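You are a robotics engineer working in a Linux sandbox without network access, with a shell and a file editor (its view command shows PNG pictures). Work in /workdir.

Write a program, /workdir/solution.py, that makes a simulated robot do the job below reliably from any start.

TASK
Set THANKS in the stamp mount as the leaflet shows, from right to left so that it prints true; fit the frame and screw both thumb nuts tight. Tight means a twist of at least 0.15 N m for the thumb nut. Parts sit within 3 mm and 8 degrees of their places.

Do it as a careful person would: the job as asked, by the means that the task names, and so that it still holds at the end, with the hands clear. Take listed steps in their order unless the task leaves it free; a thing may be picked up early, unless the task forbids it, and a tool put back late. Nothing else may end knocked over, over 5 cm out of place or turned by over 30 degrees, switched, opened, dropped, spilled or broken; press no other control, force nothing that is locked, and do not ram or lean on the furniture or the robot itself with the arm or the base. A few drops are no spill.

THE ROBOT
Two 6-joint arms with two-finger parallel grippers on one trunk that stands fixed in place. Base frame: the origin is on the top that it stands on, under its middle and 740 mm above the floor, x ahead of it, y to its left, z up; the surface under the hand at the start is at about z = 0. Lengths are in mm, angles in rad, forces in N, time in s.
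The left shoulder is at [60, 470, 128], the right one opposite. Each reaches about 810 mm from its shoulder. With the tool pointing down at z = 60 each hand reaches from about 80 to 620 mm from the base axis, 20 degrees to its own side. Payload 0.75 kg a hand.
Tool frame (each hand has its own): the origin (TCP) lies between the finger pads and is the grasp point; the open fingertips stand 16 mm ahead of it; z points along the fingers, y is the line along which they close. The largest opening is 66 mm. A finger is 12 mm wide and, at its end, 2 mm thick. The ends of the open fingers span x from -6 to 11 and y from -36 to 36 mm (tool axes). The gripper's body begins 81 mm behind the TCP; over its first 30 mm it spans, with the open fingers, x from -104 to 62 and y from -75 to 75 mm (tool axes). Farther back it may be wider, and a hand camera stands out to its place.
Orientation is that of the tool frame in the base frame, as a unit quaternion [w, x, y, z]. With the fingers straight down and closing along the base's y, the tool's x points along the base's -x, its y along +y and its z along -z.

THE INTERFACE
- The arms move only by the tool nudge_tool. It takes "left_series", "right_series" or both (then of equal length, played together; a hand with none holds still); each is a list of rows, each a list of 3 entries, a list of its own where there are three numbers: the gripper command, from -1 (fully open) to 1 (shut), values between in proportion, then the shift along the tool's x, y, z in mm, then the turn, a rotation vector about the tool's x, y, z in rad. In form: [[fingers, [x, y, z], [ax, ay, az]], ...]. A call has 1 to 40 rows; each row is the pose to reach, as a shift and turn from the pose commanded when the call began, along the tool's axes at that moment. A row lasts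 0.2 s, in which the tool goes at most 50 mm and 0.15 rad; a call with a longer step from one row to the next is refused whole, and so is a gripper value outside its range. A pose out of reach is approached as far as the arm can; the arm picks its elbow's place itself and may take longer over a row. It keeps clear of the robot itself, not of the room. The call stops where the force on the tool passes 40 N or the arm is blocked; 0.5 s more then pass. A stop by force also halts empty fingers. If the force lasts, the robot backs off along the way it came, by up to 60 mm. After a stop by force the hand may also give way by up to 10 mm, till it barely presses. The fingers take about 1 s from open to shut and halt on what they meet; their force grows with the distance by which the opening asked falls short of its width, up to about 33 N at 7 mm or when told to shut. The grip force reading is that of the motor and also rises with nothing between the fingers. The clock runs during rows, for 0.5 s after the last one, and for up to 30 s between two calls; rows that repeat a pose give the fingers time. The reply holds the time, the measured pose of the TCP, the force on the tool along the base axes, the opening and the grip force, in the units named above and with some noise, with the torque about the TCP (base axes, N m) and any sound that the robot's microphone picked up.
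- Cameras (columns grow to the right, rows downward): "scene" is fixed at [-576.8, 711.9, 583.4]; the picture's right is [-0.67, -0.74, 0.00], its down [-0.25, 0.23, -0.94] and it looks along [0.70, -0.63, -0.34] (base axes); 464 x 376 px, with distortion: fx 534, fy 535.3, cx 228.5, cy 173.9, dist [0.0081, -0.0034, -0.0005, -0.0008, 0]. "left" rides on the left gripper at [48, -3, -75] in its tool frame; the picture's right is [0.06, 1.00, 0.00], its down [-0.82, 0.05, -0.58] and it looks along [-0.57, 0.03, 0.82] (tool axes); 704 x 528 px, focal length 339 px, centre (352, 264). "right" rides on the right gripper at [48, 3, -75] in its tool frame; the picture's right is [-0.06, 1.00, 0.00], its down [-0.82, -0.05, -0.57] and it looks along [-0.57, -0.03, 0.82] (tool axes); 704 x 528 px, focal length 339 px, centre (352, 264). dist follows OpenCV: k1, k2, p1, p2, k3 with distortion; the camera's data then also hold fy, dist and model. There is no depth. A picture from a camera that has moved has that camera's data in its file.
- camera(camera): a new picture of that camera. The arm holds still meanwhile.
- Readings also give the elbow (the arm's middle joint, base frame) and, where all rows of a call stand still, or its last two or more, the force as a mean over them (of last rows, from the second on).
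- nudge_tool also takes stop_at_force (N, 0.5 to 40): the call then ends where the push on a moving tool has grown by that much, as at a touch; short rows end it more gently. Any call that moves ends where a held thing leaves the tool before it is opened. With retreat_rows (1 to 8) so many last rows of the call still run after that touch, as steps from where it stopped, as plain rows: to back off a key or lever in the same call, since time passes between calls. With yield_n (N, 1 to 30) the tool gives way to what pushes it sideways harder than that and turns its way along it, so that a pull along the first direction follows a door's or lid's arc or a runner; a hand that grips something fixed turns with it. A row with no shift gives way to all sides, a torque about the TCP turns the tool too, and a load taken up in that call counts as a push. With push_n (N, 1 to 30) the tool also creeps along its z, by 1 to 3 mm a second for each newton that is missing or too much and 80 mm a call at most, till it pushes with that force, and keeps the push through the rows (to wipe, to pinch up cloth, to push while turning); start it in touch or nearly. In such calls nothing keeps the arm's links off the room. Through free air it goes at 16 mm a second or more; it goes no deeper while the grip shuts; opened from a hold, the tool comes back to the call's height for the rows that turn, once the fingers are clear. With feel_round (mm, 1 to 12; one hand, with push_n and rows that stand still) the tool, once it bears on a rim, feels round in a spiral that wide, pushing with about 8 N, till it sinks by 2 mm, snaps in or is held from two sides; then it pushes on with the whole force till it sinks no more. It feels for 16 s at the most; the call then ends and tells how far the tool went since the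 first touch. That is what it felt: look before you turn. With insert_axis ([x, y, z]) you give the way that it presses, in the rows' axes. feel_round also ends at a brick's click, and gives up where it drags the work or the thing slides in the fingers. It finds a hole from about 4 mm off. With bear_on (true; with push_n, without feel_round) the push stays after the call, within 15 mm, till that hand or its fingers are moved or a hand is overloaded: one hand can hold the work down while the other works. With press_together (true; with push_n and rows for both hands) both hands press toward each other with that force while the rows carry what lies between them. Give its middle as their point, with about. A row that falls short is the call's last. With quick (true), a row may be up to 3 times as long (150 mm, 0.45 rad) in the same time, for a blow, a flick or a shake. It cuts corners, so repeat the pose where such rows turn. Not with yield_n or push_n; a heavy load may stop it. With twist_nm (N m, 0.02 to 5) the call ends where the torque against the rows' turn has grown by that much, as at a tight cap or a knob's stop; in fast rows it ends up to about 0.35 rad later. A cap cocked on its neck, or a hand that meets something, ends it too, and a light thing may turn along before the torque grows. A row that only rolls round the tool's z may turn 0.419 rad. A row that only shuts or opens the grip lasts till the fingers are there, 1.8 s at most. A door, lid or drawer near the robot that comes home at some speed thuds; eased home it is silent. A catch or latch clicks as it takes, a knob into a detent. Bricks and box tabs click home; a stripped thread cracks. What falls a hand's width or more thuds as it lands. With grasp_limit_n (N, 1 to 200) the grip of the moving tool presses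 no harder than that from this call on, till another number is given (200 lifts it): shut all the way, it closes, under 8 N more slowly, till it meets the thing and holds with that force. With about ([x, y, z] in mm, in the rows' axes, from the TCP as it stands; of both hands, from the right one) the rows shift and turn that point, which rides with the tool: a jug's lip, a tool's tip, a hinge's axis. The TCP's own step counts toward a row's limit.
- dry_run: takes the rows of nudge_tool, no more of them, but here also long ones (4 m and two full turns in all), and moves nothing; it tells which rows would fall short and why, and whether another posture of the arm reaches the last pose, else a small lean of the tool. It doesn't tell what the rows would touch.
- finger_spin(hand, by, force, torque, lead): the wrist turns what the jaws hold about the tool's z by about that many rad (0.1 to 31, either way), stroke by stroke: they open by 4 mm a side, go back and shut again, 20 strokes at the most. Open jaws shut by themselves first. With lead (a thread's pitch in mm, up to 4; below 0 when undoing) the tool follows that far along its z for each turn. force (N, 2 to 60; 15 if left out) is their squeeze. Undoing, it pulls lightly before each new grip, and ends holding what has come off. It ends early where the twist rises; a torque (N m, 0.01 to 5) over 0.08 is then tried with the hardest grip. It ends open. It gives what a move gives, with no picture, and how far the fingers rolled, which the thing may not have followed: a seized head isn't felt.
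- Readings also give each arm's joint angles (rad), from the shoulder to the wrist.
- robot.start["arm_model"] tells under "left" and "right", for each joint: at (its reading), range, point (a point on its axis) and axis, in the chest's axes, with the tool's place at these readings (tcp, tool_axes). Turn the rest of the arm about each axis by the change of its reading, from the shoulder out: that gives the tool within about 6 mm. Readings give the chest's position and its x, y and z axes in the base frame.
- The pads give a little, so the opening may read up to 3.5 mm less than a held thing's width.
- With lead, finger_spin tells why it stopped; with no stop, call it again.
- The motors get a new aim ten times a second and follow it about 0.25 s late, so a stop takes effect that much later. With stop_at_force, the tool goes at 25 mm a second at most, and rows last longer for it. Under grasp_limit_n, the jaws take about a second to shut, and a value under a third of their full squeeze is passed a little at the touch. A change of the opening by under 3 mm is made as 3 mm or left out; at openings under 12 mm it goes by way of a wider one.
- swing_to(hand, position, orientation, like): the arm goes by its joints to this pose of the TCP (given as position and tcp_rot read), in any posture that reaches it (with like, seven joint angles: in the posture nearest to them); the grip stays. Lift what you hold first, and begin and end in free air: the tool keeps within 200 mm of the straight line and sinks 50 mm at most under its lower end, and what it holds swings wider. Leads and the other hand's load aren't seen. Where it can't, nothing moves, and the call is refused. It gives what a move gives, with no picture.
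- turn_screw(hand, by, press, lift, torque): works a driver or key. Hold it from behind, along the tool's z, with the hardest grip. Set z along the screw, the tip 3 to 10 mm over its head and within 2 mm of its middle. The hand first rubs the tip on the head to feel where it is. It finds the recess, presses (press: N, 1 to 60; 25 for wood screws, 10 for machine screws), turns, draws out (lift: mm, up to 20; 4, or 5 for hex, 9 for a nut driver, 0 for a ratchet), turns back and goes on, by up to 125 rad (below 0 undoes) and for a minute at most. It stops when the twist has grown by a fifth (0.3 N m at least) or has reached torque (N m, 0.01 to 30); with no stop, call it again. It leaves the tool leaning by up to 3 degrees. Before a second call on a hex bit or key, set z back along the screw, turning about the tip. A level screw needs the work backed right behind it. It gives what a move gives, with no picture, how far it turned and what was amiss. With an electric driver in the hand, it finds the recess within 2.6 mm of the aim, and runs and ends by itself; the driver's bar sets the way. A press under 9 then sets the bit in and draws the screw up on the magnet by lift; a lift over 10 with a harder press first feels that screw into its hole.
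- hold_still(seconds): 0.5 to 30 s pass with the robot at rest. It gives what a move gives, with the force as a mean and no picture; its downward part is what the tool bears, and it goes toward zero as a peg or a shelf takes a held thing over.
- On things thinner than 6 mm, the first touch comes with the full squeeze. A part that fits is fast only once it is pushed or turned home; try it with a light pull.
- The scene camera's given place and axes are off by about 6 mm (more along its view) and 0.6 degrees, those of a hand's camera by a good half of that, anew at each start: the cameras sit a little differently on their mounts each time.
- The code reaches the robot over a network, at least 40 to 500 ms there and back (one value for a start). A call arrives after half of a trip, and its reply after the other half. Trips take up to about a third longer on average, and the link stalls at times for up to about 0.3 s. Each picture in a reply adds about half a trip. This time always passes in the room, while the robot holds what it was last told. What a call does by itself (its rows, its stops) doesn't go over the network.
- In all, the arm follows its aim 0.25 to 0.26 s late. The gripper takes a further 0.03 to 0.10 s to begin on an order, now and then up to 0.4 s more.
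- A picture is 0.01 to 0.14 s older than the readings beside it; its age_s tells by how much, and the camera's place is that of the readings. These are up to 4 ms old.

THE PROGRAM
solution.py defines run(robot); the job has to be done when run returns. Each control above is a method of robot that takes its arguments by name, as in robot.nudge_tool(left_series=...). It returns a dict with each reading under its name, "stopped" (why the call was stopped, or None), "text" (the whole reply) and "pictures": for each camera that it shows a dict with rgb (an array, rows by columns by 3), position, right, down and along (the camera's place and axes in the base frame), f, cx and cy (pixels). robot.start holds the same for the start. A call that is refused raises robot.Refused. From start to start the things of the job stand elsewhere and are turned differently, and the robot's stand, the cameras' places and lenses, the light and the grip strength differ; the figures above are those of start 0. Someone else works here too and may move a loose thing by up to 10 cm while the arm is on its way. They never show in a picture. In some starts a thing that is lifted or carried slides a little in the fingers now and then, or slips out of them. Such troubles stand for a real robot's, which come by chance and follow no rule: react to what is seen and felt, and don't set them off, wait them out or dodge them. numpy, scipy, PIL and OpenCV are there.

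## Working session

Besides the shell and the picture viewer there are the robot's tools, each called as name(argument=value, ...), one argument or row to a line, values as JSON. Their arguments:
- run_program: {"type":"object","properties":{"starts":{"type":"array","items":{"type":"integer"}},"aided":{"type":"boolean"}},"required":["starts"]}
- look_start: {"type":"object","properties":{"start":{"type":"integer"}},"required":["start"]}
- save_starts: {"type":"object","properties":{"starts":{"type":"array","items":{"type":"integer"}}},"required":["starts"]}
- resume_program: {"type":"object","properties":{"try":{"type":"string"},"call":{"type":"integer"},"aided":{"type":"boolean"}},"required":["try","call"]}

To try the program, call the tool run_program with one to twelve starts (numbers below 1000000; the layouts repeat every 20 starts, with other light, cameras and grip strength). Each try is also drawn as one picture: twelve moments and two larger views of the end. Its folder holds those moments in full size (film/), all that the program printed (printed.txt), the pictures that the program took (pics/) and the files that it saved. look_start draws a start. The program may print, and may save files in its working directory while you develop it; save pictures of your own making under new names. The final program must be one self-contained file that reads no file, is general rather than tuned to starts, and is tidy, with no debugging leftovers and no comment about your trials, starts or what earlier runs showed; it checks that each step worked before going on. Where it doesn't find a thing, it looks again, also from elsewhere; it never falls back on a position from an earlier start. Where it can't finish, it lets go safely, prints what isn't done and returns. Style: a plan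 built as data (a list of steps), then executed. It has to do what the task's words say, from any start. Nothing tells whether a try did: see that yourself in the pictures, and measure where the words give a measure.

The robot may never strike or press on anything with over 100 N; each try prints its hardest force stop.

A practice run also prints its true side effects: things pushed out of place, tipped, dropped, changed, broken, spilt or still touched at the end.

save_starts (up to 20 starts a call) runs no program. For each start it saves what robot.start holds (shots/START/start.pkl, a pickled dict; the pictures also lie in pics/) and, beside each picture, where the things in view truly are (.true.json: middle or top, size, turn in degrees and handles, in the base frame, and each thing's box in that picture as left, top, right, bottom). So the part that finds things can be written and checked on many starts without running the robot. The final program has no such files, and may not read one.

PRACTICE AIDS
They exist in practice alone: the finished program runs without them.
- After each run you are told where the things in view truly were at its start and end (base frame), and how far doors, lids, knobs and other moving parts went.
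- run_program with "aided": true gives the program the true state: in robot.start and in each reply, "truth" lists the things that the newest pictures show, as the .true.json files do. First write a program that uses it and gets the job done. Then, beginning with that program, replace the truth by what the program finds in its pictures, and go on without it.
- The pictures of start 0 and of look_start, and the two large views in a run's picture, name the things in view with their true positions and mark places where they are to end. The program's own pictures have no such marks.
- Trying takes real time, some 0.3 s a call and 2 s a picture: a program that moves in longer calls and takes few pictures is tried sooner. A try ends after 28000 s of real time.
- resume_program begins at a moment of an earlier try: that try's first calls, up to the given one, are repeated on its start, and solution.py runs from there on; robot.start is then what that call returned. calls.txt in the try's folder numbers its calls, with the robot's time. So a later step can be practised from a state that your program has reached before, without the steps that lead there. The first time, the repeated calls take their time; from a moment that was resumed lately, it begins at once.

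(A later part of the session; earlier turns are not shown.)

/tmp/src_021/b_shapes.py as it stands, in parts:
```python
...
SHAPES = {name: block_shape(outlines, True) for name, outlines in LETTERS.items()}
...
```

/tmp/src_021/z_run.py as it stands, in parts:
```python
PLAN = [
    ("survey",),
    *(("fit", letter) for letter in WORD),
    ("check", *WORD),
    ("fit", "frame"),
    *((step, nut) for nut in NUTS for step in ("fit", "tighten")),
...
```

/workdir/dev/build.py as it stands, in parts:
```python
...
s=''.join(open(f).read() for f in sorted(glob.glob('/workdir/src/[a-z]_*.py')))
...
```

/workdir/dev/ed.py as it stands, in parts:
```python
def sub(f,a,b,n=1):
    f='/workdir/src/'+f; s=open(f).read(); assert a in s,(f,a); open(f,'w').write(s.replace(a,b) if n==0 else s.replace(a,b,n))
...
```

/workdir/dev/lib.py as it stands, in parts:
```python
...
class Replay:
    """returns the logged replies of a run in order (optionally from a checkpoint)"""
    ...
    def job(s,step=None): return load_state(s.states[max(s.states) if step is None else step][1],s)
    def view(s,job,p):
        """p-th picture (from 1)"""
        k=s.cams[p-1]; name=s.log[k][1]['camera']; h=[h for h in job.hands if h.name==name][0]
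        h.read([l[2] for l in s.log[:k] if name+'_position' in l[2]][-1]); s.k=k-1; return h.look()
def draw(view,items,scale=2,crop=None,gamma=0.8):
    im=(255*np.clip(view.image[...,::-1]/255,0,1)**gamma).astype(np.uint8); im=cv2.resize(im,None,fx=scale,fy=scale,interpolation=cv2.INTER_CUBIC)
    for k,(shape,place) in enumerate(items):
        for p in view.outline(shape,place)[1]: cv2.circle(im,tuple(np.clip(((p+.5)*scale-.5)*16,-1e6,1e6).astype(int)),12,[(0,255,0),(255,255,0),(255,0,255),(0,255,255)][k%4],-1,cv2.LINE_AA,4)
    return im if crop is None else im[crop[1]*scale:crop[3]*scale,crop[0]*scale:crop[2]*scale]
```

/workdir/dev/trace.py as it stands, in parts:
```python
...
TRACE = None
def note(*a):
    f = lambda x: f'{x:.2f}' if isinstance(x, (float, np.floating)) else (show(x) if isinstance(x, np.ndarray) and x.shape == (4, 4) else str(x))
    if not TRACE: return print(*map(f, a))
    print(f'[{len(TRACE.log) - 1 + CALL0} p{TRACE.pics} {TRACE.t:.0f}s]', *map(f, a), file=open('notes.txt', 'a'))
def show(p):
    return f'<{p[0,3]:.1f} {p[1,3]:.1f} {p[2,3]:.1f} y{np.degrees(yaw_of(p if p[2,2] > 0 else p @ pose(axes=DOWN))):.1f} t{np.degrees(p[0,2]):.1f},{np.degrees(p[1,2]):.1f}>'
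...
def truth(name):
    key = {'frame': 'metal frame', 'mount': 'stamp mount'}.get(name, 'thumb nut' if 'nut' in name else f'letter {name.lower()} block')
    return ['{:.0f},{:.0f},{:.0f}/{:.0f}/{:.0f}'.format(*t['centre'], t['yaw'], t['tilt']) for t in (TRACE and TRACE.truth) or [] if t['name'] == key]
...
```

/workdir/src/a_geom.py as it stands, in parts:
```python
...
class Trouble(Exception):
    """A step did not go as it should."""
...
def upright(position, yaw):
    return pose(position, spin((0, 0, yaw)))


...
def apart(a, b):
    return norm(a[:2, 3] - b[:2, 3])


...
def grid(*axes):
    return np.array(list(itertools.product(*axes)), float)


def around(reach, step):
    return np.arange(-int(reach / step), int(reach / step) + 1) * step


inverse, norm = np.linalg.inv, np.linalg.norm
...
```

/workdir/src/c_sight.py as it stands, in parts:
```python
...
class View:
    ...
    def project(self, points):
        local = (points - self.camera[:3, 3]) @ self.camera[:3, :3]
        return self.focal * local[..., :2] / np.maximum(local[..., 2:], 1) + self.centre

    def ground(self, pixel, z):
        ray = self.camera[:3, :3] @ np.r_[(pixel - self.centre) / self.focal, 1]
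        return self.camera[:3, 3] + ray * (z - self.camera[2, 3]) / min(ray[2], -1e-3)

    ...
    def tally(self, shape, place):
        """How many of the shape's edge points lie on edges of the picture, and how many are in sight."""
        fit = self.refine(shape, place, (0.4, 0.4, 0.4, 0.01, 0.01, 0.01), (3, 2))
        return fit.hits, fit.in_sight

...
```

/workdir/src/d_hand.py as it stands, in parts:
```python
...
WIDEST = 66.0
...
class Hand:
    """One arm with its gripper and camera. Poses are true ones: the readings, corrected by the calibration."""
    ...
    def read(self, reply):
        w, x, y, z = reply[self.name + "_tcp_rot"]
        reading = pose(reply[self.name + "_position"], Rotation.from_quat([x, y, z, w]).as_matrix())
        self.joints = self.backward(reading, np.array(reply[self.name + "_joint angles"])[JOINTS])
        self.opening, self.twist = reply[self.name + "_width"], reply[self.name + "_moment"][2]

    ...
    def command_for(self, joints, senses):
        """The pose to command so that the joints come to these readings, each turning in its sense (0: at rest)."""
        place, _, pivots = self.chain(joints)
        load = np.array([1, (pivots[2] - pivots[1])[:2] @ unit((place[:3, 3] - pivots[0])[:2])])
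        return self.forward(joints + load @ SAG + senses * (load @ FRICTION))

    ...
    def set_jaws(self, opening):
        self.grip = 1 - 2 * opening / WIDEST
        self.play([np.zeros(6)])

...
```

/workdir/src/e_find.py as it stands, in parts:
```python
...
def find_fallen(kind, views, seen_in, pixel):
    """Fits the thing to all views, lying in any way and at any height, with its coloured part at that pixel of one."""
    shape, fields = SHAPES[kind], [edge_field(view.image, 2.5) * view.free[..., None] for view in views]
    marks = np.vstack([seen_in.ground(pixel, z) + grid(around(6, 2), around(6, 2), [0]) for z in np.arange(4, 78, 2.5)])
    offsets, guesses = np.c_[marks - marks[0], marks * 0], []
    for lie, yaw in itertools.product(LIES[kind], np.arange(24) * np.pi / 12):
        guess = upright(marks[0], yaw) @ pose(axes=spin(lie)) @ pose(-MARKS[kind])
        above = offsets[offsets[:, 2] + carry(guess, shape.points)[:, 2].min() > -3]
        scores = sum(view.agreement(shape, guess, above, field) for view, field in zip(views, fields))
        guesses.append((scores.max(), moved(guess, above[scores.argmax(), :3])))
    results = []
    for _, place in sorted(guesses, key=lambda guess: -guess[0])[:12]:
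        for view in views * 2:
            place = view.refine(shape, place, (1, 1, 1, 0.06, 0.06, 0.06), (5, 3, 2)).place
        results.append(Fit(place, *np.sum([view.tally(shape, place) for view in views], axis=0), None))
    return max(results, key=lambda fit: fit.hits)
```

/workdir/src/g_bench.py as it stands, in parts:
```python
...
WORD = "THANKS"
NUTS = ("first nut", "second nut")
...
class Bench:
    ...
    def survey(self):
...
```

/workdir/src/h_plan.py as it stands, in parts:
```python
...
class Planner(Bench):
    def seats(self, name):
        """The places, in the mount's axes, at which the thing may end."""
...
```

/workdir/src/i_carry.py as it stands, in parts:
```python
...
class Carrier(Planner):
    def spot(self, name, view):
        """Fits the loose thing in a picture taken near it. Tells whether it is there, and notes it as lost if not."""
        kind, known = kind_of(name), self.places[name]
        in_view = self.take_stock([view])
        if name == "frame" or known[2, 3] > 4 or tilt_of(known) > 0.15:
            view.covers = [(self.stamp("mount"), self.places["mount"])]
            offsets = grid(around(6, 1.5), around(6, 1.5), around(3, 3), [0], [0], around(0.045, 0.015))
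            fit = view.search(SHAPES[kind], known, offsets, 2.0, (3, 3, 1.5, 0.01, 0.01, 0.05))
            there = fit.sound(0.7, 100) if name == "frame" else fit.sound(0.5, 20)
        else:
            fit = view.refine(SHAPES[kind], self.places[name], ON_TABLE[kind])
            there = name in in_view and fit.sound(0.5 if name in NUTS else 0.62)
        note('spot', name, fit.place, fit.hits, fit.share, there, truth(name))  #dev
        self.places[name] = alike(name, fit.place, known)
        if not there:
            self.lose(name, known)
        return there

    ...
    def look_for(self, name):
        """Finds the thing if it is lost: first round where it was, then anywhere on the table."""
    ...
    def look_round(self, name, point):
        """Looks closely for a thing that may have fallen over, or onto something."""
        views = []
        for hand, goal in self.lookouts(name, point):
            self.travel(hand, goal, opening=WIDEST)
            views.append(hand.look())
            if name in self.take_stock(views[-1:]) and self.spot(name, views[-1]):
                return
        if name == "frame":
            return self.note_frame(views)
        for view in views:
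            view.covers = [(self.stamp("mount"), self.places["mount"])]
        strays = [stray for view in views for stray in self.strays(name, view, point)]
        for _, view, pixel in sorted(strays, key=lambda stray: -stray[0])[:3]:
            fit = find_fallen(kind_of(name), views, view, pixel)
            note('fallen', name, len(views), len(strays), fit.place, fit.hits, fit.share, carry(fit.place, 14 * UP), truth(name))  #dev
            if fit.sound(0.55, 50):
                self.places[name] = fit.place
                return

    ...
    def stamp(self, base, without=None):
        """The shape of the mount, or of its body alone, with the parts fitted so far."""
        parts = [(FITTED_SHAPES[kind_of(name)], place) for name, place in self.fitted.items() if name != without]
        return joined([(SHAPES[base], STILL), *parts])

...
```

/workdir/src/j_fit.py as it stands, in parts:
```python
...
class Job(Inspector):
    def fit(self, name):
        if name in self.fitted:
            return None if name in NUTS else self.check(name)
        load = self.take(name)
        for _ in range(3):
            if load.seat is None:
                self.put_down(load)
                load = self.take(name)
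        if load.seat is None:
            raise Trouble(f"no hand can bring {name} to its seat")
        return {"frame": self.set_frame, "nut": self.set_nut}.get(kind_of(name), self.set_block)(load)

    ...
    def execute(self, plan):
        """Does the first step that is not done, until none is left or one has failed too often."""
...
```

```bash
cd /workdir; cat > /tmp/e.py <<'EOF'
exec(open('/workdir/dev/ed.py').read())
sub('i_carry.py','''        for view in views:
            view.covers = [(self.stamp("mount"), self.places["mount"])]
        strays =''','''        strays =''')
sub('e_find.py','''    offsets, guesses = np.c_[marks - marks[0], marks * 0], []
''','''    middle = seen_in.ground(pixel, 20)
    offsets, guesses = np.c_[marks - middle, marks * 0], []
''')
sub('e_find.py','guess = upright(marks[0], yaw) @','guess = upright(middle, yaw) @')
sub('i_carry.py','''            view.covers = [(self.stamp("mount"), self.places["mount"])]
            offsets = grid(around(6''','''            view.covers = [(self.stamp("mount"), self.places["mount"])]
            offsets = grid(around(6''')
sub('j_fit.py','''    def fit(self, name):
        if name in self.fitted:
''','''    def fit(self, name):
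        self.look_for(name)
        place = inverse(self.places["mount"]) @ self.places[name]
        if name in NUTS and name not in self.fitted and min(apart(place, seat) for seat in self.seats(name)) < 5:
            self.fitted[name] = place
        if name in self.fitted:
''')
EOF
python3 /tmp/e.py
cat > dev/x_drop.py <<'EOF'
# practice only: lets go of things on the way, to exercise the recovery
rng = np.random.default_rng(int(abs(TRACE.start['left_position'][0] * 1000 + TRACE.start['right_position'][1] * 77)))
due = {n: rng.choice([0, 1, 2], p=[.3, .55, .15]) for n in (*WORD, 'frame', *NUTS) if rng.random() < .5}
note('DROPS', due)
plain = Hand.play
def play(self, steps, **options):
    load = job.load
    if load and load.hand is self and load.name in due and len(steps) >= 4:
        due[load.name] -= 1
        if due[load.name] < 0:
            del due[load.name]
            k = len(steps) - 1 if len(steps) < 8 else int(rng.integers(3, len(steps)))
            g = 1 - 2 * (self.opening + 14) / WIDEST
            series = [[self.grip if i < k - 2 else g, s[:3].tolist(), s[3:].tolist()] for i, s in enumerate(steps[:k + 1])]
            self.read(self.robot.nudge_tool(**{self.name + '_series': series}))
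            self.aim, self.aim_known = self.command_for(self.joints, 0), False
            self.set_jaws(0)
            self.robot.camera(camera=self.name)
            note('DROPPED', load.name, load.place, truth(load.name))
            raise Trouble('let go on purpose')
    return plain(self, steps, **options)
Hand.play = play
job.execute(PLAN)
EOF
python3 dev/build.py --extra dev/x_drop.py; cat > /tmp/q.py <<'EOF'
exec(open('dev/lib.py').read())
import time
r=Replay('22/201',11); job=r.job(11); t=time.time(); job.look_for('first nut'); print(time.time()-t, show(job.places['first nut']))
EOF
python3 /tmp/q.py 2>&1 | cut -c1-200
```

```text
1737 lines
fallen first nut 3 3 <289.9 23.0 32.2 y-44.7 t-1.1,3.2> 112 0.42 [289.58  23.75  46.22] []
fallen first nut 3 3 <299.0 28.7 55.5 y-1.5 t51.3,-2.3> 111 0.41 [311.57  28.11  61.71] []
fallen first nut 3 3 <290.1 22.8 32.4 y135.5 t0.2,5.9> 117 0.44 [290.17  24.23  46.34] []
Traceback (most recent call last):
  File "/tmp/q.py", line 3, in <module>
    r=Replay('22/201',11); job=r.job(11); t=time.time(); job.look_for('first nut'); print(time.time()-t, show(job.places['first nut']))
                                                         ~~~~~~~~~~~~^^^^^^^^^^^^^
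  File "/workdir/src/i_carry.py", line 94, in look_for
    raise Trouble(f"{name} is not to be found")
Trouble: first nut is not to be found
```

```bash
cd /workdir; cat > /tmp/q.py <<'EOF'
exec(open('dev/lib.py').read())
import time
r0=Replay('22/201',0); j0=r0.job(0); j0.survey()
r=Replay('22/201',11); job=r.job(11)
for a,b in zip(job.hands,j0.hands): a.offsets,a.eye=b.offsets,b.eye
vs=[r.view(job,p) for p in (49,50,51)]
pt=job.traces['first nut']; ims=[]
st=[s for v in vs for s in job.strays('first nut',v,pt)]
for _,v,px in sorted(st,key=lambda s:-s[0]):
    t=time.time(); f=find_fallen('nut',vs,v,px); print(v.hand.name,px,show(f.place),f.hits,f.share,time.time()-t,[v.tally(SHAPES['nut'],f.place) for v in vs])
for v in vs:
    x,y=v.project(f.place[:3,3]).astype(int); ims.append(draw(v,[(SHAPES['nut'],f.place)],4,(x-60,y-50,x+60,y+50)))
cv2.imwrite('/tmp/v.png',np.hstack(ims))
EOF
python3 /tmp/q.py 2>&1 | tail -3 | cut -c1-200
```

```text
left [334.77 189.87] <289.9 25.1 35.5 y90.0 t0.6,0.5> 222 0.8314606741573034 5.497198104858398 [(69, 90), (79, 89), (74, 88)]
left [342.73 186.65] <289.9 25.0 35.4 y89.9 t0.5,0.5> 224 0.835820895522388 5.519104719161987 [(68, 90), (80, 89), (76, 89)]
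left [343.74 194.77] <289.9 25.0 35.4 y-75.0 t0.6,0.4> 221 0.8246268656716418 5.8934385776519775 [(68, 90), (79, 89), (74, 89)]
```

View /tmp/v.png

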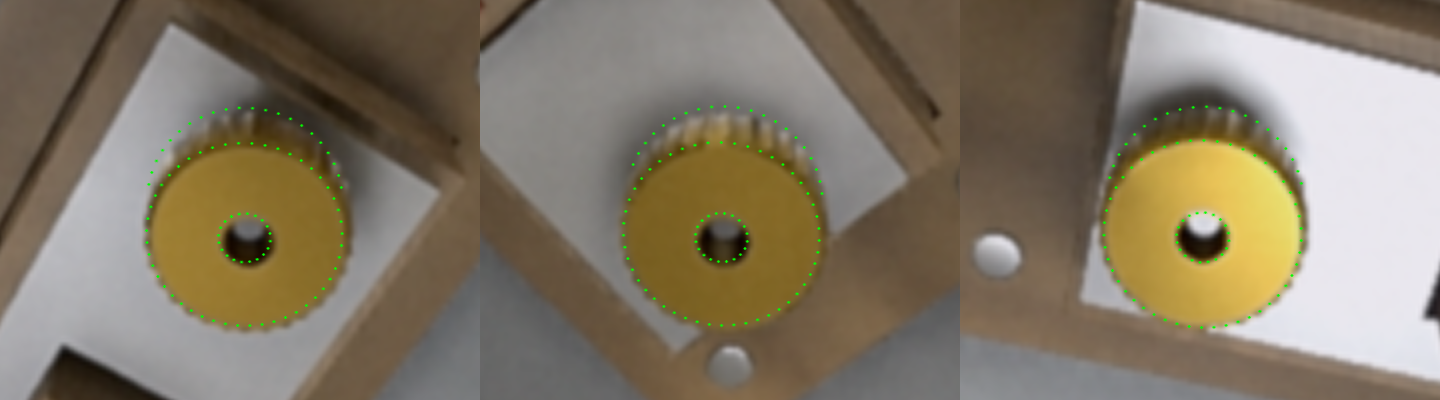

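run_program(
  starts=[300,301,302,303,304,305,306,309,312,315,316,318],
  aided=true,
)

```text
start 300: the program ran to its end; ended at 2430 s after 1027 calls; force stops 0; side effects: none; picture: runs/023_start300/film.png
truly, at the start (base frame, mm): letter t block middle [159.0, -1.0, 14.0], turned 92.0 degrees; letter h block middle [392.0, 15.0, 14.0], turned 175.0 degrees; letter a block middle [437.0, 14.0, 14.0], turned 64.0 degrees; letter n block middle [452.0, -166.0, 14.0], turned 43.0 degrees; letter k block middle [319.0, 167.0, 14.0], turned 24.0 degrees; letter s block middle [248.0, 73.0, 14.0], turned -71.0 degrees; metal frame middle [237.0, -70.0, 14.0], turned -90.0 degrees; thumb nut middle [433.0, -49.0, 6.0], turned 167.0 degrees; thumb nut middle [398.0, -317.0, 6.0], turned -98.0 degrees; letter o block middle [439.0, 60.0, 14.0], turned -94.0 degrees; letter u block middle [435.0, -96.0, 14.0], turned -87.0 degrees; stamp mount middle [335.0, -70.0, 20.0], turned -90.0 degrees; frame rest middle [237.0, -70.0, 6.0], turned -90.0 degrees; leaflet middle [616.0, -20.0, 133.0], turned -89.0 degrees; rod rest middle [238.0, 433.0, 11.0], turned -90.0 degrees
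truly, at the end (base frame, mm): letter t block middle [234.0, -60.0, 21.0], turned 0.0 degrees; letter h block middle [392.0, 15.0, 14.0], turned 175.0 degrees; letter a block middle [437.0, 14.0, 14.0], turned 64.0 degrees; letter n block middle [452.0, -166.0, 14.0], turned 43.0 degrees; letter k block middle [319.0, 167.0, 14.0], turned 24.0 degrees; letter s block middle [248.0, 73.0, 14.0], turned -71.0 degrees; metal frame middle [237.0, -70.0, 14.0], turned -90.0 degrees; thumb nut middle [433.0, -49.0, 6.0], turned 167.0 degrees; thumb nut middle [398.0, -317.0, 6.0], turned -98.0 degrees; rod rest middle [238.0, 433.0, 11.0], turned -90.0 degrees; stamp mount middle [335.0, -70.0, 20.0], turned -90.0 degrees; frame rest middle [237.0, -70.0, 6.0], turned -90.0 degrees; letter u block middle [435.0, -96.0, 14.0], turned -87.0 degrees; letter o block middle [439.0, 60.0, 14.0], turned -94.0 degrees
fit T: let go on purpose
fit T: T does not show where it was seen
fit T: T does not show where it was seen
fit T: T does not show where it was seen
fit T: T does not show where it was seen
Not done: fit T; fit H; fit A; fit N; fit K; fit S; check T H A N K S; fit frame; fit first nut; tighten first nut; fit second nut; tighten second nut; check T H A N K S frame first nut second nut.

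start 301: the program ran to its end; ended at 313 s after 180 calls; force stops 0; side effects: none; picture: runs/023_start301/film.png
truly, at the start (base frame, mm): letter t block middle [387.0, -154.0, 14.0], turned -12.0 degrees; letter h block middle [97.0, -214.0, 14.0], turned -45.0 degrees; letter a block middle [414.0, -37.0, 14.0], turned -71.0 degrees; letter n block middle [251.0, -335.0, 14.0], turned -157.0 degrees; letter k block middle [378.0, 164.0, 14.0], turned -23.0 degrees; letter s block middle [86.0, 2.0, 14.0], turned -49.0 degrees; metal frame middle [185.0, -86.0, 14.0], turned -88.0 degrees; thumb nut middle [164.0, 128.0, 6.0], turned 116.0 degrees; thumb nut middle [195.0, 67.0, 6.0], turned -17.0 degrees; letter u block middle [385.0, -96.0, 14.0], turned -87.0 degrees; stamp mount middle [285.0, -70.0, 20.0], turned -90.0 degrees; letter o block middle [389.0, 60.0, 14.0], turned -94.0 degrees; frame rest middle [185.0, -86.0, 6.0], turned -88.0 degrees; leaflet middle [573.0, -132.0, 133.0], turned -90.0 degrees; yellow ribbon spool middle [392.0, 436.0, 42.0], turned 0.0 degrees; wooden rod middle [188.0, 436.0, 20.0], turned 90.0 degrees
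truly, at the end (base frame, mm): letter t block middle [284.0, -119.0, 32.0], turned -90.0 degrees; letter h block middle [284.0, -100.0, 32.0], turned -90.0 degrees; letter a block middle [284.0, -70.0, 32.0], turned -90.0 degrees; letter n block middle [370.0, -139.0, 9.0], turned 171.0 degrees; letter k block middle [378.0, 164.0, 14.0], turned -23.0 degrees; letter s block middle [86.0, 2.0, 14.0], turned -49.0 degrees; metal frame middle [185.0, -86.0, 14.0], turned -88.0 degrees; thumb nut middle [164.0, 128.0, 6.0], turned 116.0 degrees; thumb nut middle [195.0, 67.0, 6.0], turned -17.0 degrees; wooden rod middle [188.0, 436.0, 20.0], turned 90.0 degrees; rod rest middle [188.0, 433.0, 11.0], turned -90.0 degrees; dispenser cradle middle [285.0, 540.0, 29.0], turned -90.0 degrees; spool rest middle [392.0, 540.0, 18.0], turned -90.0 degrees; stamp mount middle [284.0, -71.0, 20.0], turned -90.0 degrees; frame rest middle [185.0, -86.0, 6.0], turned -88.0 degrees; letter u block middle [396.0, -98.0, 14.0], turned -67.0 degrees
fit H: let go on purpose
fit N: let go on purpose
fit N: not seen at its seat: N
fit N: the grasp on N missed
fit N: the grasp on N missed
fit N: not seen at its seat: N
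Not done: fit N; fit K; fit S; check T H A N K S; fit frame; fit first nut; tighten first nut; fit second nut; tighten second nut; check T H A N K S frame first nut second nut.

start 302: the program ran to its end; ended at 1331 s after 612 calls; force stops 0; side effects: none; picture: runs/023_start302/film.png
truly, at the start (base frame, mm): letter t block middle [405.0, 144.0, 14.0], turned 99.0 degrees; letter h block middle [502.0, -311.0, 14.0], turned 65.0 degrees; letter a block middle [164.0, 9.0, 14.0], turned 142.0 degrees; letter n block middle [368.0, -383.0, 14.0], turned -108.0 degrees; letter k block middle [392.0, 64.0, 14.0], turned 54.0 degrees; letter s block middle [397.0, 203.0, 14.0], turned 45.0 degrees; metal frame middle [241.0, -117.0, 14.0], turned -90.0 degrees; thumb nut middle [155.0, 70.0, 6.0], turned 95.0 degrees; thumb nut middle [427.0, -10.0, 6.0], turned 83.0 degrees; stamp mount middle [335.0, -70.0, 20.0], turned -90.0 degrees; letter u block middle [435.0, -96.0, 14.0], turned -87.0 degrees; frame rest middle [241.0, -117.0, 6.0], turned -90.0 degrees; letter o block middle [439.0, 60.0, 14.0], turned -94.0 degrees; leaflet middle [584.0, 17.0, 133.0], turned -91.0 degrees; yellow ribbon spool middle [442.0, 436.0, 42.0], turned 0.0 degrees; wooden rod middle [238.0, 436.0, 20.0], turned 90.0 degrees
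truly, at the end (base frame, mm): letter t block middle [334.0, -119.0, 32.0], turned -90.0 degrees; letter h block middle [334.0, -100.0, 32.0], turned -90.0 degrees; letter a block middle [335.0, -81.0, 32.0], turned -90.0 degrees; letter n block middle [335.0, -62.0, 32.0], turned -90.0 degrees; letter k block middle [335.0, -43.0, 32.0], turned -90.0 degrees; letter s block middle [335.0, -24.0, 32.0], turned -90.0 degrees; metal frame middle [335.0, -71.0, 28.0], turned -90.0 degrees; thumb nut middle [334.0, -162.0, 35.0], turned 176.0 degrees; thumb nut middle [336.0, 22.0, 35.0], turned 152.0 degrees; wooden rod middle [238.0, 436.0, 20.0], turned 90.0 degrees; rod rest middle [238.0, 433.0, 11.0], turned -90.0 degrees; yellow ribbon spool middle [442.0, 436.0, 42.0], turned 0.0 degrees; red ribbon spool middle [442.0, 488.0, 42.0], turned 0.0 degrees; dispenser cradle middle [335.0, 540.0, 29.0], turned -90.0 degrees; frame rest middle [241.0, -117.0, 6.0], turned -90.0 degrees; stamp mount middle [335.0, -70.0, 20.0], turned -91.0 degrees
fit T: let go on purpose
fit H: let go on purpose
fit N: let go on purpose
fit N: not seen at its seat: N
fit S: let go on purpose
fit frame: let go on purpose
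fit first nut: let go on purpose
The first nut is tight: the wrist read 0.33 and 0.23 N m.
The second nut is tight: the wrist read 0.30 and 0.33 N m.
THANKS is set, the frame is on and both nuts are tight.

start 303: the program ran to its end; ended at 977 s after 476 calls; force stops 0; side effects: none; picture: runs/023_start303/film.png
truly, at the start (base frame, mm): letter t block middle [249.0, 147.0, 14.0], turned 49.0 degrees; letter h block middle [286.0, -309.0, 14.0], turned 45.0 degrees; letter a block middle [443.0, -146.0, 14.0], turned -134.0 degrees; letter n block middle [387.0, -350.0, 14.0], turned 82.0 degrees; letter k block middle [394.0, 3.0, 14.0], turned 159.0 degrees; letter s block middle [237.0, -225.0, 14.0], turned -171.0 degrees; metal frame middle [237.0, -70.0, 14.0], turned -90.0 degrees; thumb nut middle [159.0, 9.0, 6.0], turned 86.0 degrees; thumb nut middle [337.0, -263.0, 6.0], turned 27.0 degrees; letter o block middle [439.0, 60.0, 14.0], turned -94.0 degrees; stamp mount middle [335.0, -70.0, 20.0], turned -90.0 degrees; frame rest middle [237.0, -70.0, 6.0], turned -90.0 degrees; letter u block middle [435.0, -96.0, 14.0], turned -87.0 degrees; leaflet middle [602.0, -64.0, 133.0], turned -96.0 degrees; yellow ribbon spool middle [442.0, 436.0, 42.0], turned 0.0 degrees
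truly, at the end (base frame, mm): letter t block middle [336.0, -119.0, 32.0], turned -90.0 degrees; letter h block middle [336.0, -100.0, 32.0], turned 90.0 degrees; letter a block middle [336.0, -81.0, 32.0], turned -90.0 degrees; letter n block middle [336.0, -62.0, 32.0], turned -90.0 degrees; letter k block middle [336.0, -43.0, 32.0], turned -90.0 degrees; letter s block middle [336.0, -24.0, 32.0], turned -90.0 degrees; metal frame middle [336.0, -71.0, 28.0], turned 90.0 degrees; thumb nut middle [335.0, -162.0, 35.0], turned 149.0 degrees; thumb nut middle [336.0, 22.0, 35.0], turned 97.0 degrees; stamp mount middle [336.0, -70.0, 20.0], turned -90.0 degrees; frame rest middle [237.0, -70.0, 6.0], turned -90.0 degrees; letter u block middle [435.0, -96.0, 14.0], turned -87.0 degrees; letter o block middle [439.0, 60.0, 14.0], turned -94.0 degrees; leaflet middle [602.0, -64.0, 133.0], turned -96.0 degrees
fit T: let go on purpose
fit N: let go on purpose
fit first nut: let go on purpose
The first nut is tight: the wrist read 0.32 and 0.34 N m.
The second nut is tight: the wrist read 0.33 and 0.33 N m.
THANKS is set, the frame is on and both nuts are tight.

start 304: the program ran to its end; ended at 1055 s after 496 calls; force stops 0; side effects: none; picture: runs/023_start304/film.png
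truly, at the start (base frame, mm): letter t block middle [152.0, -215.0, 14.0], turned 7.0 degrees; letter h block middle [439.0, -149.0, 14.0], turned -151.0 degrees; letter a block middle [419.0, -210.0, 14.0], turned -41.0 degrees; letter n block middle [468.0, -50.0, 14.0], turned -169.0 degrees; letter k block middle [259.0, -196.0, 14.0], turned -130.0 degrees; letter s block middle [466.0, 10.0, 14.0], turned -140.0 degrees; metal frame middle [248.0, 37.0, 14.0], turned -97.0 degrees; thumb nut middle [279.0, 246.0, 6.0], turned 130.0 degrees; thumb nut middle [472.0, -258.0, 6.0], turned 174.0 degrees; frame rest middle [248.0, 37.0, 6.0], turned -97.0 degrees; stamp mount middle [335.0, -70.0, 20.0], turned -90.0 degrees; letter o block middle [439.0, 60.0, 14.0], turned -94.0 degrees; letter u block middle [435.0, -96.0, 14.0], turned -87.0 degrees; leaflet middle [614.0, -79.0, 133.0], turned -89.0 degrees; wooden rod middle [238.0, 436.0, 20.0], turned 90.0 degrees
truly, at the end (base frame, mm): letter t block middle [335.0, -118.0, 32.0], turned -90.0 degrees; letter h block middle [335.0, -99.0, 32.0], turned 90.0 degrees; letter a block middle [335.0, -80.0, 32.0], turned -90.0 degrees; letter n block middle [335.0, -61.0, 32.0], turned 90.0 degrees; letter k block middle [336.0, -42.0, 32.0], turned -90.0 degrees; letter s block middle [336.0, -23.0, 32.0], turned -90.0 degrees; metal frame middle [336.0, -69.0, 28.0], turned 90.0 degrees; thumb nut middle [334.0, -161.0, 35.0], turned -150.0 degrees; thumb nut middle [336.0, 23.0, 35.0], turned -174.0 degrees; wooden rod middle [238.0, 436.0, 20.0], turned 90.0 degrees; rod rest middle [238.0, 433.0, 11.0], turned -90.0 degrees; yellow ribbon spool middle [442.0, 436.0, 42.0], turned 0.0 degrees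; red ribbon spool middle [442.0, 488.0, 42.0], turned 0.0 degrees; dispenser cradle middle [335.0, 540.0, 29.0], turned -90.0 degrees; blue ribbon spool middle [442.0, 540.0, 42.0], turned 0.0 degrees; spool rest middle [442.0, 540.0, 18.0], turned -90.0 degrees
fit T: let go on purpose
fit frame: the right hand did not get through its move: stopped in row 5 (right hand): the held thing left the tool; the commanded pose is now the measured one
fit first nut: let go on purpose
recover: the right hand did not get through its move: stopped in row 4 (right hand): the held thing left the tool; the commanded pose is now the measured one
The first nut is tight: the wrist read 0.33 and 0.31 N m.
fit second nut: let go on purpose
The second nut is tight: the wrist read 0.32 and 0.32 N m.
THANKS is set, the frame is on and both nuts are tight.

start 305: the program ran to its end; ended at 574 s after 382 calls; force stops 0; side effects: none; picture: runs/023_start305/film.png
truly, at the start (base frame, mm): letter t block middle [386.0, -220.0, 14.0], turned 168.0 degrees; letter a block middle [323.0, 102.0, 14.0], turned -115.0 degrees; letter n block middle [380.0, -390.0, 14.0], turned -131.0 degrees; letter k block middle [362.0, 173.0, 14.0], turned -25.0 degrees; letter s block middle [181.0, -356.0, 14.0], turned 85.0 degrees; metal frame middle [191.0, -96.0, 14.0], turned -92.0 degrees; thumb nut middle [126.0, -79.0, 6.0], turned 127.0 degrees; thumb nut middle [266.0, -311.0, 6.0], turned 53.0 degrees; letter o block middle [389.0, 10.0, 14.0], turned -94.0 degrees; letter u block middle [385.0, -146.0, 14.0], turned -87.0 degrees; stamp mount middle [285.0, -120.0, 20.0], turned -90.0 degrees; leaflet middle [535.0, -140.0, 133.0], turned -89.0 degrees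; frame rest middle [191.0, -96.0, 6.0], turned -92.0 degrees; yellow ribbon spool middle [392.0, 386.0, 42.0], turned 0.0 degrees; wooden rod middle [188.0, 386.0, 20.0], turned 90.0 degrees; red ribbon spool middle [392.0, 438.0, 42.0], turned 0.0 degrees
truly, at the end (base frame, mm): letter t block middle [286.0, -169.0, 32.0], turned -90.0 degrees; letter h block middle [286.0, -151.0, 32.0], turned 90.0 degrees; letter a block middle [286.0, -132.0, 32.0], turned -90.0 degrees; letter n block middle [286.0, -113.0, 32.0], turned 90.0 degrees; letter k block middle [286.0, -94.0, 32.0], turned -90.0 degrees; letter s block middle [227.0, -342.0, 9.0], turned -144.0 degrees; metal frame middle [191.0, -96.0, 14.0], turned -92.0 degrees; thumb nut middle [126.0, -79.0, 6.0], turned 127.0 degrees; thumb nut middle [266.0, -311.0, 6.0], turned 53.0 degrees; wooden rod middle [188.0, 386.0, 20.0], turned 90.0 degrees; yellow ribbon spool middle [392.0, 386.0, 42.0], turned 0.0 degrees; rod rest middle [188.0, 383.0, 11.0], turned -90.0 degrees; red ribbon spool middle [392.0, 438.0, 42.0], turned 0.0 degrees; dispenser cradle middle [285.0, 490.0, 29.0], turned -90.0 degrees; spool rest middle [392.0, 490.0, 18.0], turned -90.0 degrees; stamp mount middle [286.0, -121.0, 20.0], turned -90.0 degrees
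fit S: let go on purpose
fit S: S is not to be found
fit S: S is not to be found
fit S: S is not to be found
fit S: S is not to be found
Not done: fit S; check T H A N K S; fit frame; fit first nut; tighten first nut; fit second nut; tighten second nut; check T H A N K S frame first nut second nut.

start 306: the program ran to its end; ended at 165 s after 78 calls; force stops 0; side effects: none; picture: runs/023_start306/film.png
truly, at the start (base frame, mm): letter t block middle [477.0, -35.0, 14.0], turned -10.0 degrees; letter h block middle [439.0, -192.0, 14.0], turned -152.0 degrees; letter a block middle [182.0, 115.0, 14.0], turned 112.0 degrees; letter n block middle [264.0, -263.0, 14.0], turned 112.0 degrees; letter k block middle [159.0, 61.0, 14.0], turned -57.0 degrees; letter s block middle [385.0, -244.0, 14.0], turned 102.0 degrees; metal frame middle [231.0, -37.0, 14.0], turned -89.0 degrees; thumb nut middle [175.0, -153.0, 6.0], turned -123.0 degrees; thumb nut middle [153.0, -213.0, 6.0], turned -69.0 degrees; letter u block middle [435.0, -96.0, 14.0], turned -87.0 degrees; letter o block middle [439.0, 60.0, 14.0], turned -94.0 degrees; stamp mount middle [335.0, -70.0, 20.0], turned -90.0 degrees; frame rest middle [231.0, -37.0, 6.0], turned -89.0 degrees; leaflet middle [613.0, -81.0, 133.0], turned -90.0 degrees; yellow ribbon spool middle [442.0, 436.0, 42.0], turned 0.0 degrees
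truly, at the end (base frame, mm): letter t block middle [156.0, -41.0, 14.0], turned 30.0 degrees; letter h block middle [439.0, -192.0, 14.0], turned -152.0 degrees; letter a block middle [182.0, 115.0, 14.0], turned 112.0 degrees; letter n block middle [264.0, -263.0, 14.0], turned 112.0 degrees; letter k block middle [159.0, 61.0, 14.0], turned -57.0 degrees; letter s block middle [385.0, -244.0, 14.0], turned 102.0 degrees; metal frame middle [231.0, -37.0, 14.0], turned -89.0 degrees; thumb nut middle [175.0, -153.0, 6.0], turned -123.0 degrees; thumb nut middle [153.0, -213.0, 6.0], turned -69.0 degrees; stamp mount middle [335.0, -70.0, 20.0], turned -90.0 degrees; letter u block middle [435.0, -96.0, 14.0], turned -87.0 degrees; frame rest middle [231.0, -37.0, 6.0], turned -89.0 degrees; letter o block middle [439.0, 60.0, 14.0], turned -94.0 degrees; leaflet middle [613.0, -81.0, 133.0], turned -90.0 degrees
fit T: let go on purpose
fit T: the right hand did not get through its move: it fell short
fit T: the right hand did not get through its move: it fell short
fit T: the right hand did not get through its move: it fell short
fit T: the right hand did not get through its move: it fell short
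Not done: fit T; fit H; fit A; fit N; fit K; fit S; check T H A N K S; fit frame; fit first nut; tighten first nut; fit second nut; tighten second nut; check T H A N K S frame first nut second nut.

start 309: the program ran to its end; ended at 1235 s after 591 calls; force stops 0; side effects: none; picture: runs/023_start309/film.png
truly, at the start (base frame, mm): letter t block middle [459.0, -189.0, 14.0], turned 70.0 degrees; letter h block middle [272.0, -288.0, 14.0], turned 91.0 degrees; letter a block middle [404.0, 193.0, 14.0], turned -16.0 degrees; letter n block middle [367.0, -288.0, 14.0], turned 12.0 degrees; letter k block middle [382.0, 115.0, 14.0], turned 125.0 degrees; letter s block middle [410.0, -323.0, 14.0], turned -153.0 degrees; metal frame middle [236.0, -74.0, 14.0], turned -93.0 degrees; thumb nut middle [295.0, 106.0, 6.0], turned 61.0 degrees; thumb nut middle [115.0, -184.0, 6.0], turned 156.0 degrees; letter o block middle [439.0, 60.0, 14.0], turned -94.0 degrees; stamp mount middle [335.0, -70.0, 20.0], turned -90.0 degrees; frame rest middle [236.0, -74.0, 6.0], turned -93.0 degrees; letter u block middle [435.0, -96.0, 14.0], turned -87.0 degrees; leaflet middle [616.0, -32.0, 133.0], turned -94.0 degrees; wooden rod middle [238.0, 436.0, 20.0], turned 90.0 degrees
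truly, at the end (base frame, mm): letter t block middle [334.0, -119.0, 32.0], turned -91.0 degrees; letter h block middle [334.0, -100.0, 32.0], turned -90.0 degrees; letter a block middle [335.0, -81.0, 32.0], turned -90.0 degrees; letter n block middle [335.0, -62.0, 32.0], turned -90.0 degrees; letter k block middle [335.0, -43.0, 32.0], turned -90.0 degrees; letter s block middle [335.0, -24.0, 32.0], turned -91.0 degrees; metal frame middle [335.0, -71.0, 28.0], turned 90.0 degrees; thumb nut middle [334.0, -163.0, 35.0], turned -6.0 degrees; thumb nut middle [336.0, 21.0, 35.0], turned -80.0 degrees; wooden rod middle [238.0, 436.0, 20.0], turned 90.0 degrees; frame rest middle [236.0, -74.0, 6.0], turned -93.0 degrees; stamp mount middle [335.0, -71.0, 20.0], turned -91.0 degrees; letter u block middle [435.0, -96.0, 14.0], turned -87.0 degrees; letter o block middle [439.0, 60.0, 14.0], turned -94.0 degrees
fit H: let go on purpose
fit S: let go on purpose
fit frame: let go on purpose
fit first nut: let go on purpose
The first nut is tight: the wrist read 0.30 and 0.32 N m.
fit second nut: let go on purpose
The second nut is tight: the wrist read 0.32 and 0.31 N m.
THANKS is set, the frame is on and both nuts are tight.

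start 312: the program ran to its end; ended at 1154 s after 531 calls; force stops 0; side effects: none; picture: runs/023_start312/film.png
truly, at the start (base frame, mm): letter t block middle [359.0, 3.0, 14.0], turned 98.0 degrees; letter h block middle [388.0, 51.0, 14.0], turned -136.0 degrees; letter a block middle [439.0, 82.0, 14.0], turned 141.0 degrees; letter n block middle [245.0, -367.0, 14.0], turned -62.0 degrees; letter k block middle [387.0, -99.0, 14.0], turned -149.0 degrees; letter s block middle [403.0, -328.0, 14.0], turned -74.0 degrees; metal frame middle [153.0, -144.0, 14.0], turned -115.0 degrees; thumb nut middle [272.0, 53.0, 6.0], turned 164.0 degrees; thumb nut middle [335.0, -436.0, 6.0], turned 108.0 degrees; letter o block middle [389.0, -40.0, 14.0], turned -94.0 degrees; leaflet middle [575.0, -215.0, 133.0], turned -88.0 degrees; letter u block middle [385.0, -196.0, 14.0], turned -87.0 degrees; stamp mount middle [285.0, -170.0, 20.0], turned -90.0 degrees; frame rest middle [153.0, -144.0, 6.0], turned -115.0 degrees; wooden rod middle [188.0, 336.0, 20.0], turned 90.0 degrees; yellow ribbon spool middle [392.0, 336.0, 42.0], turned 0.0 degrees
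truly, at the end (base frame, mm): letter t block middle [285.0, -217.0, 32.0], turned -90.0 degrees; letter h block middle [285.0, -198.0, 32.0], turned 90.0 degrees; letter a block middle [285.0, -180.0, 32.0], turned -90.0 degrees; letter n block middle [285.0, -161.0, 32.0], turned 90.0 degrees; letter k block middle [285.0, -142.0, 32.0], turned -90.0 degrees; letter s block middle [285.0, -123.0, 32.0], turned -90.0 degrees; metal frame middle [286.0, -170.0, 28.0], turned 90.0 degrees; thumb nut middle [286.0, -77.0, 35.0], turned -122.0 degrees; thumb nut middle [286.0, -261.0, 35.0], turned -33.0 degrees; yellow ribbon spool middle [392.0, 336.0, 42.0], turned 0.0 degrees; wooden rod middle [188.0, 336.0, 20.0], turned 90.0 degrees; red ribbon spool middle [392.0, 388.0, 42.0], turned 0.0 degrees; rod rest middle [188.0, 333.0, 11.0], turned -90.0 degrees; dispenser cradle middle [285.0, 440.0, 29.0], turned -90.0 degrees; blue ribbon spool middle [392.0, 440.0, 42.0], turned 0.0 degrees; stamp mount middle [286.0, -169.0, 20.0], turned -90.0 degrees
fit T: let go on purpose
fit H: let go on purpose
fit H: not seen at its seat: H
fit K: let go on purpose
fit first nut: let go on purpose
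The first nut is tight: the wrist read 0.35 and 0.35 N m.
fit second nut: let go on purpose
The second nut is tight: the wrist read 0.33 and 0.32 N m.
THANKS is set, the frame is on and both nuts are tight.

start 315: the program ran to its end; ended at 608 s after 403 calls; force stops 0; side effects: none; picture: runs/023_start315/film.png
truly, at the start (base frame, mm): letter t block middle [381.0, 105.0, 14.0], turned 65.0 degrees; letter h block middle [253.0, -341.0, 14.0], turned -3.0 degrees; letter a block middle [229.0, 149.0, 14.0], turned 92.0 degrees; letter n block middle [411.0, -353.0, 14.0], turned 130.0 degrees; letter k block middle [438.0, -134.0, 14.0], turned -46.0 degrees; letter s block middle [104.0, -158.0, 14.0], turned -177.0 degrees; metal frame middle [164.0, -62.0, 14.0], turned -88.0 degrees; thumb nut middle [177.0, -247.0, 6.0], turned -67.0 degrees; leaflet middle [584.0, -239.0, 133.0], turned -89.0 degrees; letter o block middle [389.0, 10.0, 14.0], turned -94.0 degrees; letter u block middle [385.0, -146.0, 14.0], turned -87.0 degrees; stamp mount middle [285.0, -120.0, 20.0], turned -90.0 degrees; yellow ribbon spool middle [392.0, 386.0, 42.0], turned 0.0 degrees; frame rest middle [164.0, -62.0, 6.0], turned -88.0 degrees; wooden rod middle [188.0, 386.0, 20.0], turned 90.0 degrees; red ribbon spool middle [392.0, 438.0, 42.0], turned 0.0 degrees
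truly, at the end (base frame, mm): letter t block middle [284.0, -169.0, 32.0], turned -90.0 degrees; letter h block middle [284.0, -151.0, 32.0], turned -90.0 degrees; letter a block middle [284.0, -132.0, 32.0], turned -90.0 degrees; letter n block middle [284.0, -113.0, 32.0], turned -90.0 degrees; letter k block middle [284.0, -94.0, 32.0], turned -90.0 degrees; letter s block middle [165.0, -86.0, 19.0], turned -89.0 degrees; metal frame middle [164.0, -62.0, 14.0], turned -88.0 degrees; thumb nut middle [304.0, -315.0, 6.0], turned -100.0 degrees; thumb nut middle [177.0, -247.0, 6.0], turned -67.0 degrees; yellow ribbon spool middle [392.0, 386.0, 42.0], turned 0.0 degrees; wooden rod middle [188.0, 386.0, 20.0], turned 90.0 degrees; rod rest middle [188.0, 383.0, 11.0], turned -90.0 degrees; spool rest middle [392.0, 490.0, 18.0], turned -90.0 degrees; stamp mount middle [284.0, -121.0, 20.0], turned -90.0 degrees; letter u block middle [385.0, -146.0, 14.0], turned -87.0 degrees; leaflet middle [584.0, -239.0, 133.0], turned -89.0 degrees
fit S: let go on purpose
fit S: S is not to be found
fit S: S is not to be found
fit S: S is not to be found
fit S: S is not to be found
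Not done: fit S; check T H A N K S; fit frame; fit first nut; tighten first nut; fit second nut; tighten second nut; check T H A N K S frame first nut second nut.

start 316: the program ran to its end; ended at 2621 s after 1021 calls; force stops 0; side effects: none; picture: runs/023_start316/film.png
truly, at the start (base frame, mm): letter t block middle [463.0, -171.0, 14.0], turned 170.0 degrees; letter h block middle [375.0, -361.0, 14.0], turned 168.0 degrees; letter a block middle [337.0, 255.0, 14.0], turned 10.0 degrees; letter n block middle [137.0, -202.0, 14.0], turned -120.0 degrees; letter k block middle [397.0, 133.0, 14.0], turned -13.0 degrees; letter s block middle [261.0, -241.0, 14.0], turned 61.0 degrees; metal frame middle [237.0, -9.0, 14.0], turned -87.0 degrees; thumb nut middle [459.0, 131.0, 6.0], turned 160.0 degrees; thumb nut middle [279.0, -306.0, 6.0], turned 43.0 degrees; letter o block middle [439.0, 60.0, 14.0], turned -94.0 degrees; frame rest middle [237.0, -9.0, 6.0], turned -87.0 degrees; stamp mount middle [335.0, -70.0, 20.0], turned -90.0 degrees; letter u block middle [435.0, -96.0, 14.0], turned -87.0 degrees; wooden rod middle [238.0, 436.0, 20.0], turned 90.0 degrees; leaflet middle [631.0, -37.0, 133.0], turned -89.0 degrees; yellow ribbon spool middle [442.0, 436.0, 42.0], turned 0.0 degrees
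truly, at the end (base frame, mm): letter t block middle [336.0, -117.0, 32.0], turned -90.0 degrees; letter h block middle [336.0, -98.0, 32.0], turned -90.0 degrees; letter a block middle [336.0, -80.0, 32.0], turned -90.0 degrees; letter n block middle [336.0, -61.0, 32.0], turned 90.0 degrees; letter k block middle [336.0, -42.0, 32.0], turned -90.0 degrees; letter s block middle [336.0, -23.0, 32.0], turned -90.0 degrees; metal frame middle [335.0, -69.0, 28.0], turned 90.0 degrees; thumb nut middle [336.0, 23.0, 35.0], turned -3.0 degrees; thumb nut middle [337.0, -161.0, 36.0], turned -18.0 degrees; wooden rod middle [238.0, 436.0, 20.0], turned 90.0 degrees; rod rest middle [238.0, 433.0, 11.0], turned -90.0 degrees; yellow ribbon spool middle [442.0, 436.0, 42.0], turned 0.0 degrees; dispenser cradle middle [335.0, 540.0, 29.0], turned -90.0 degrees; stamp mount middle [336.0, -69.0, 20.0], turned -90.0 degrees; letter u block middle [435.0, -96.0, 14.0], turned -87.0 degrees; spool rest middle [442.0, 540.0, 18.0], turned -90.0 degrees
fit N: let go on purpose
fit K: let go on purpose
fit S: let go on purpose
The first nut is tight: the wrist read 0.30 and 0.24 N m.
fit second nut: let go on purpose
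tighten second nut: the grasp on second nut missed
tighten second nut: second nut does not come tight
tighten second nut: second nut does not come tight
tighten second nut: second nut does not come tight
tighten second nut: second nut does not come tight
Not done: tighten second nut; check T H A N K S frame first nut second nut.

start 318: the program ran to its end; ended at 311 s after 212 calls; force stops 0; side effects: none; picture: runs/023_start318/film.png
truly, at the start (base frame, mm): letter t block middle [420.0, -247.0, 14.0], turned -78.0 degrees; letter h block middle [364.0, -392.0, 14.0], turned 56.0 degrees; letter a block middle [469.0, 194.0, 14.0], turned 176.0 degrees; letter n block middle [185.0, -123.0, 14.0], turned -95.0 degrees; letter k block middle [263.0, 139.0, 14.0], turned 140.0 degrees; letter s block middle [444.0, -145.0, 14.0], turned 43.0 degrees; metal frame middle [245.0, -73.0, 14.0], turned -91.0 degrees; thumb nut middle [351.0, 113.0, 6.0], turned 6.0 degrees; thumb nut middle [268.0, -240.0, 6.0], turned -78.0 degrees; letter o block middle [439.0, 60.0, 14.0], turned -94.0 degrees; stamp mount middle [335.0, -70.0, 20.0], turned -90.0 degrees; letter u block middle [435.0, -96.0, 14.0], turned -87.0 degrees; frame rest middle [245.0, -73.0, 6.0], turned -91.0 degrees; leaflet middle [612.0, -46.0, 133.0], turned -91.0 degrees; wooden rod middle [238.0, 436.0, 20.0], turned 90.0 degrees; rod rest middle [238.0, 433.0, 11.0], turned -90.0 degrees
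truly, at the end (base frame, mm): letter t block middle [385.0, -164.0, 15.0], turned 0.0 degrees; letter h block middle [364.0, -392.0, 14.0], turned 56.0 degrees; letter a block middle [469.0, 194.0, 14.0], turned 176.0 degrees; letter n block middle [185.0, -123.0, 14.0], turned -95.0 degrees; letter k block middle [263.0, 139.0, 14.0], turned 140.0 degrees; letter s block middle [444.0, -145.0, 14.0], turned 43.0 degrees; metal frame middle [245.0, -73.0, 14.0], turned -91.0 degrees; thumb nut middle [351.0, 113.0, 6.0], turned 6.0 degrees; thumb nut middle [268.0, -240.0, 6.0], turned -78.0 degrees; yellow ribbon spool middle [442.0, 436.0, 42.0], turned 0.0 degrees; frame rest middle [245.0, -73.0, 6.0], turned -91.0 degrees; stamp mount middle [335.0, -70.0, 20.0], turned -90.0 degrees; spool rest middle [442.0, 540.0, 18.0], turned -90.0 degrees; letter u block middle [435.0, -96.0, 14.0], turned -87.0 degrees; letter o block middle [439.0, 60.0, 14.0], turned -94.0 degrees; leaflet middle [619.0, 540.0, 133.0], turned -90.0 degrees
fit T: let go on purpose
fit T: not seen at its seat: T
fit T: T is not to be found
fit T: T is not to be found
fit T: T is not to be found
Not done: fit T; fit H; fit A; fit N; fit K; fit S; check T H A N K S; fit frame; fit first nut; tighten first nut; fit second nut; tighten second nut; check T H A N K S frame first nut second nut.
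```

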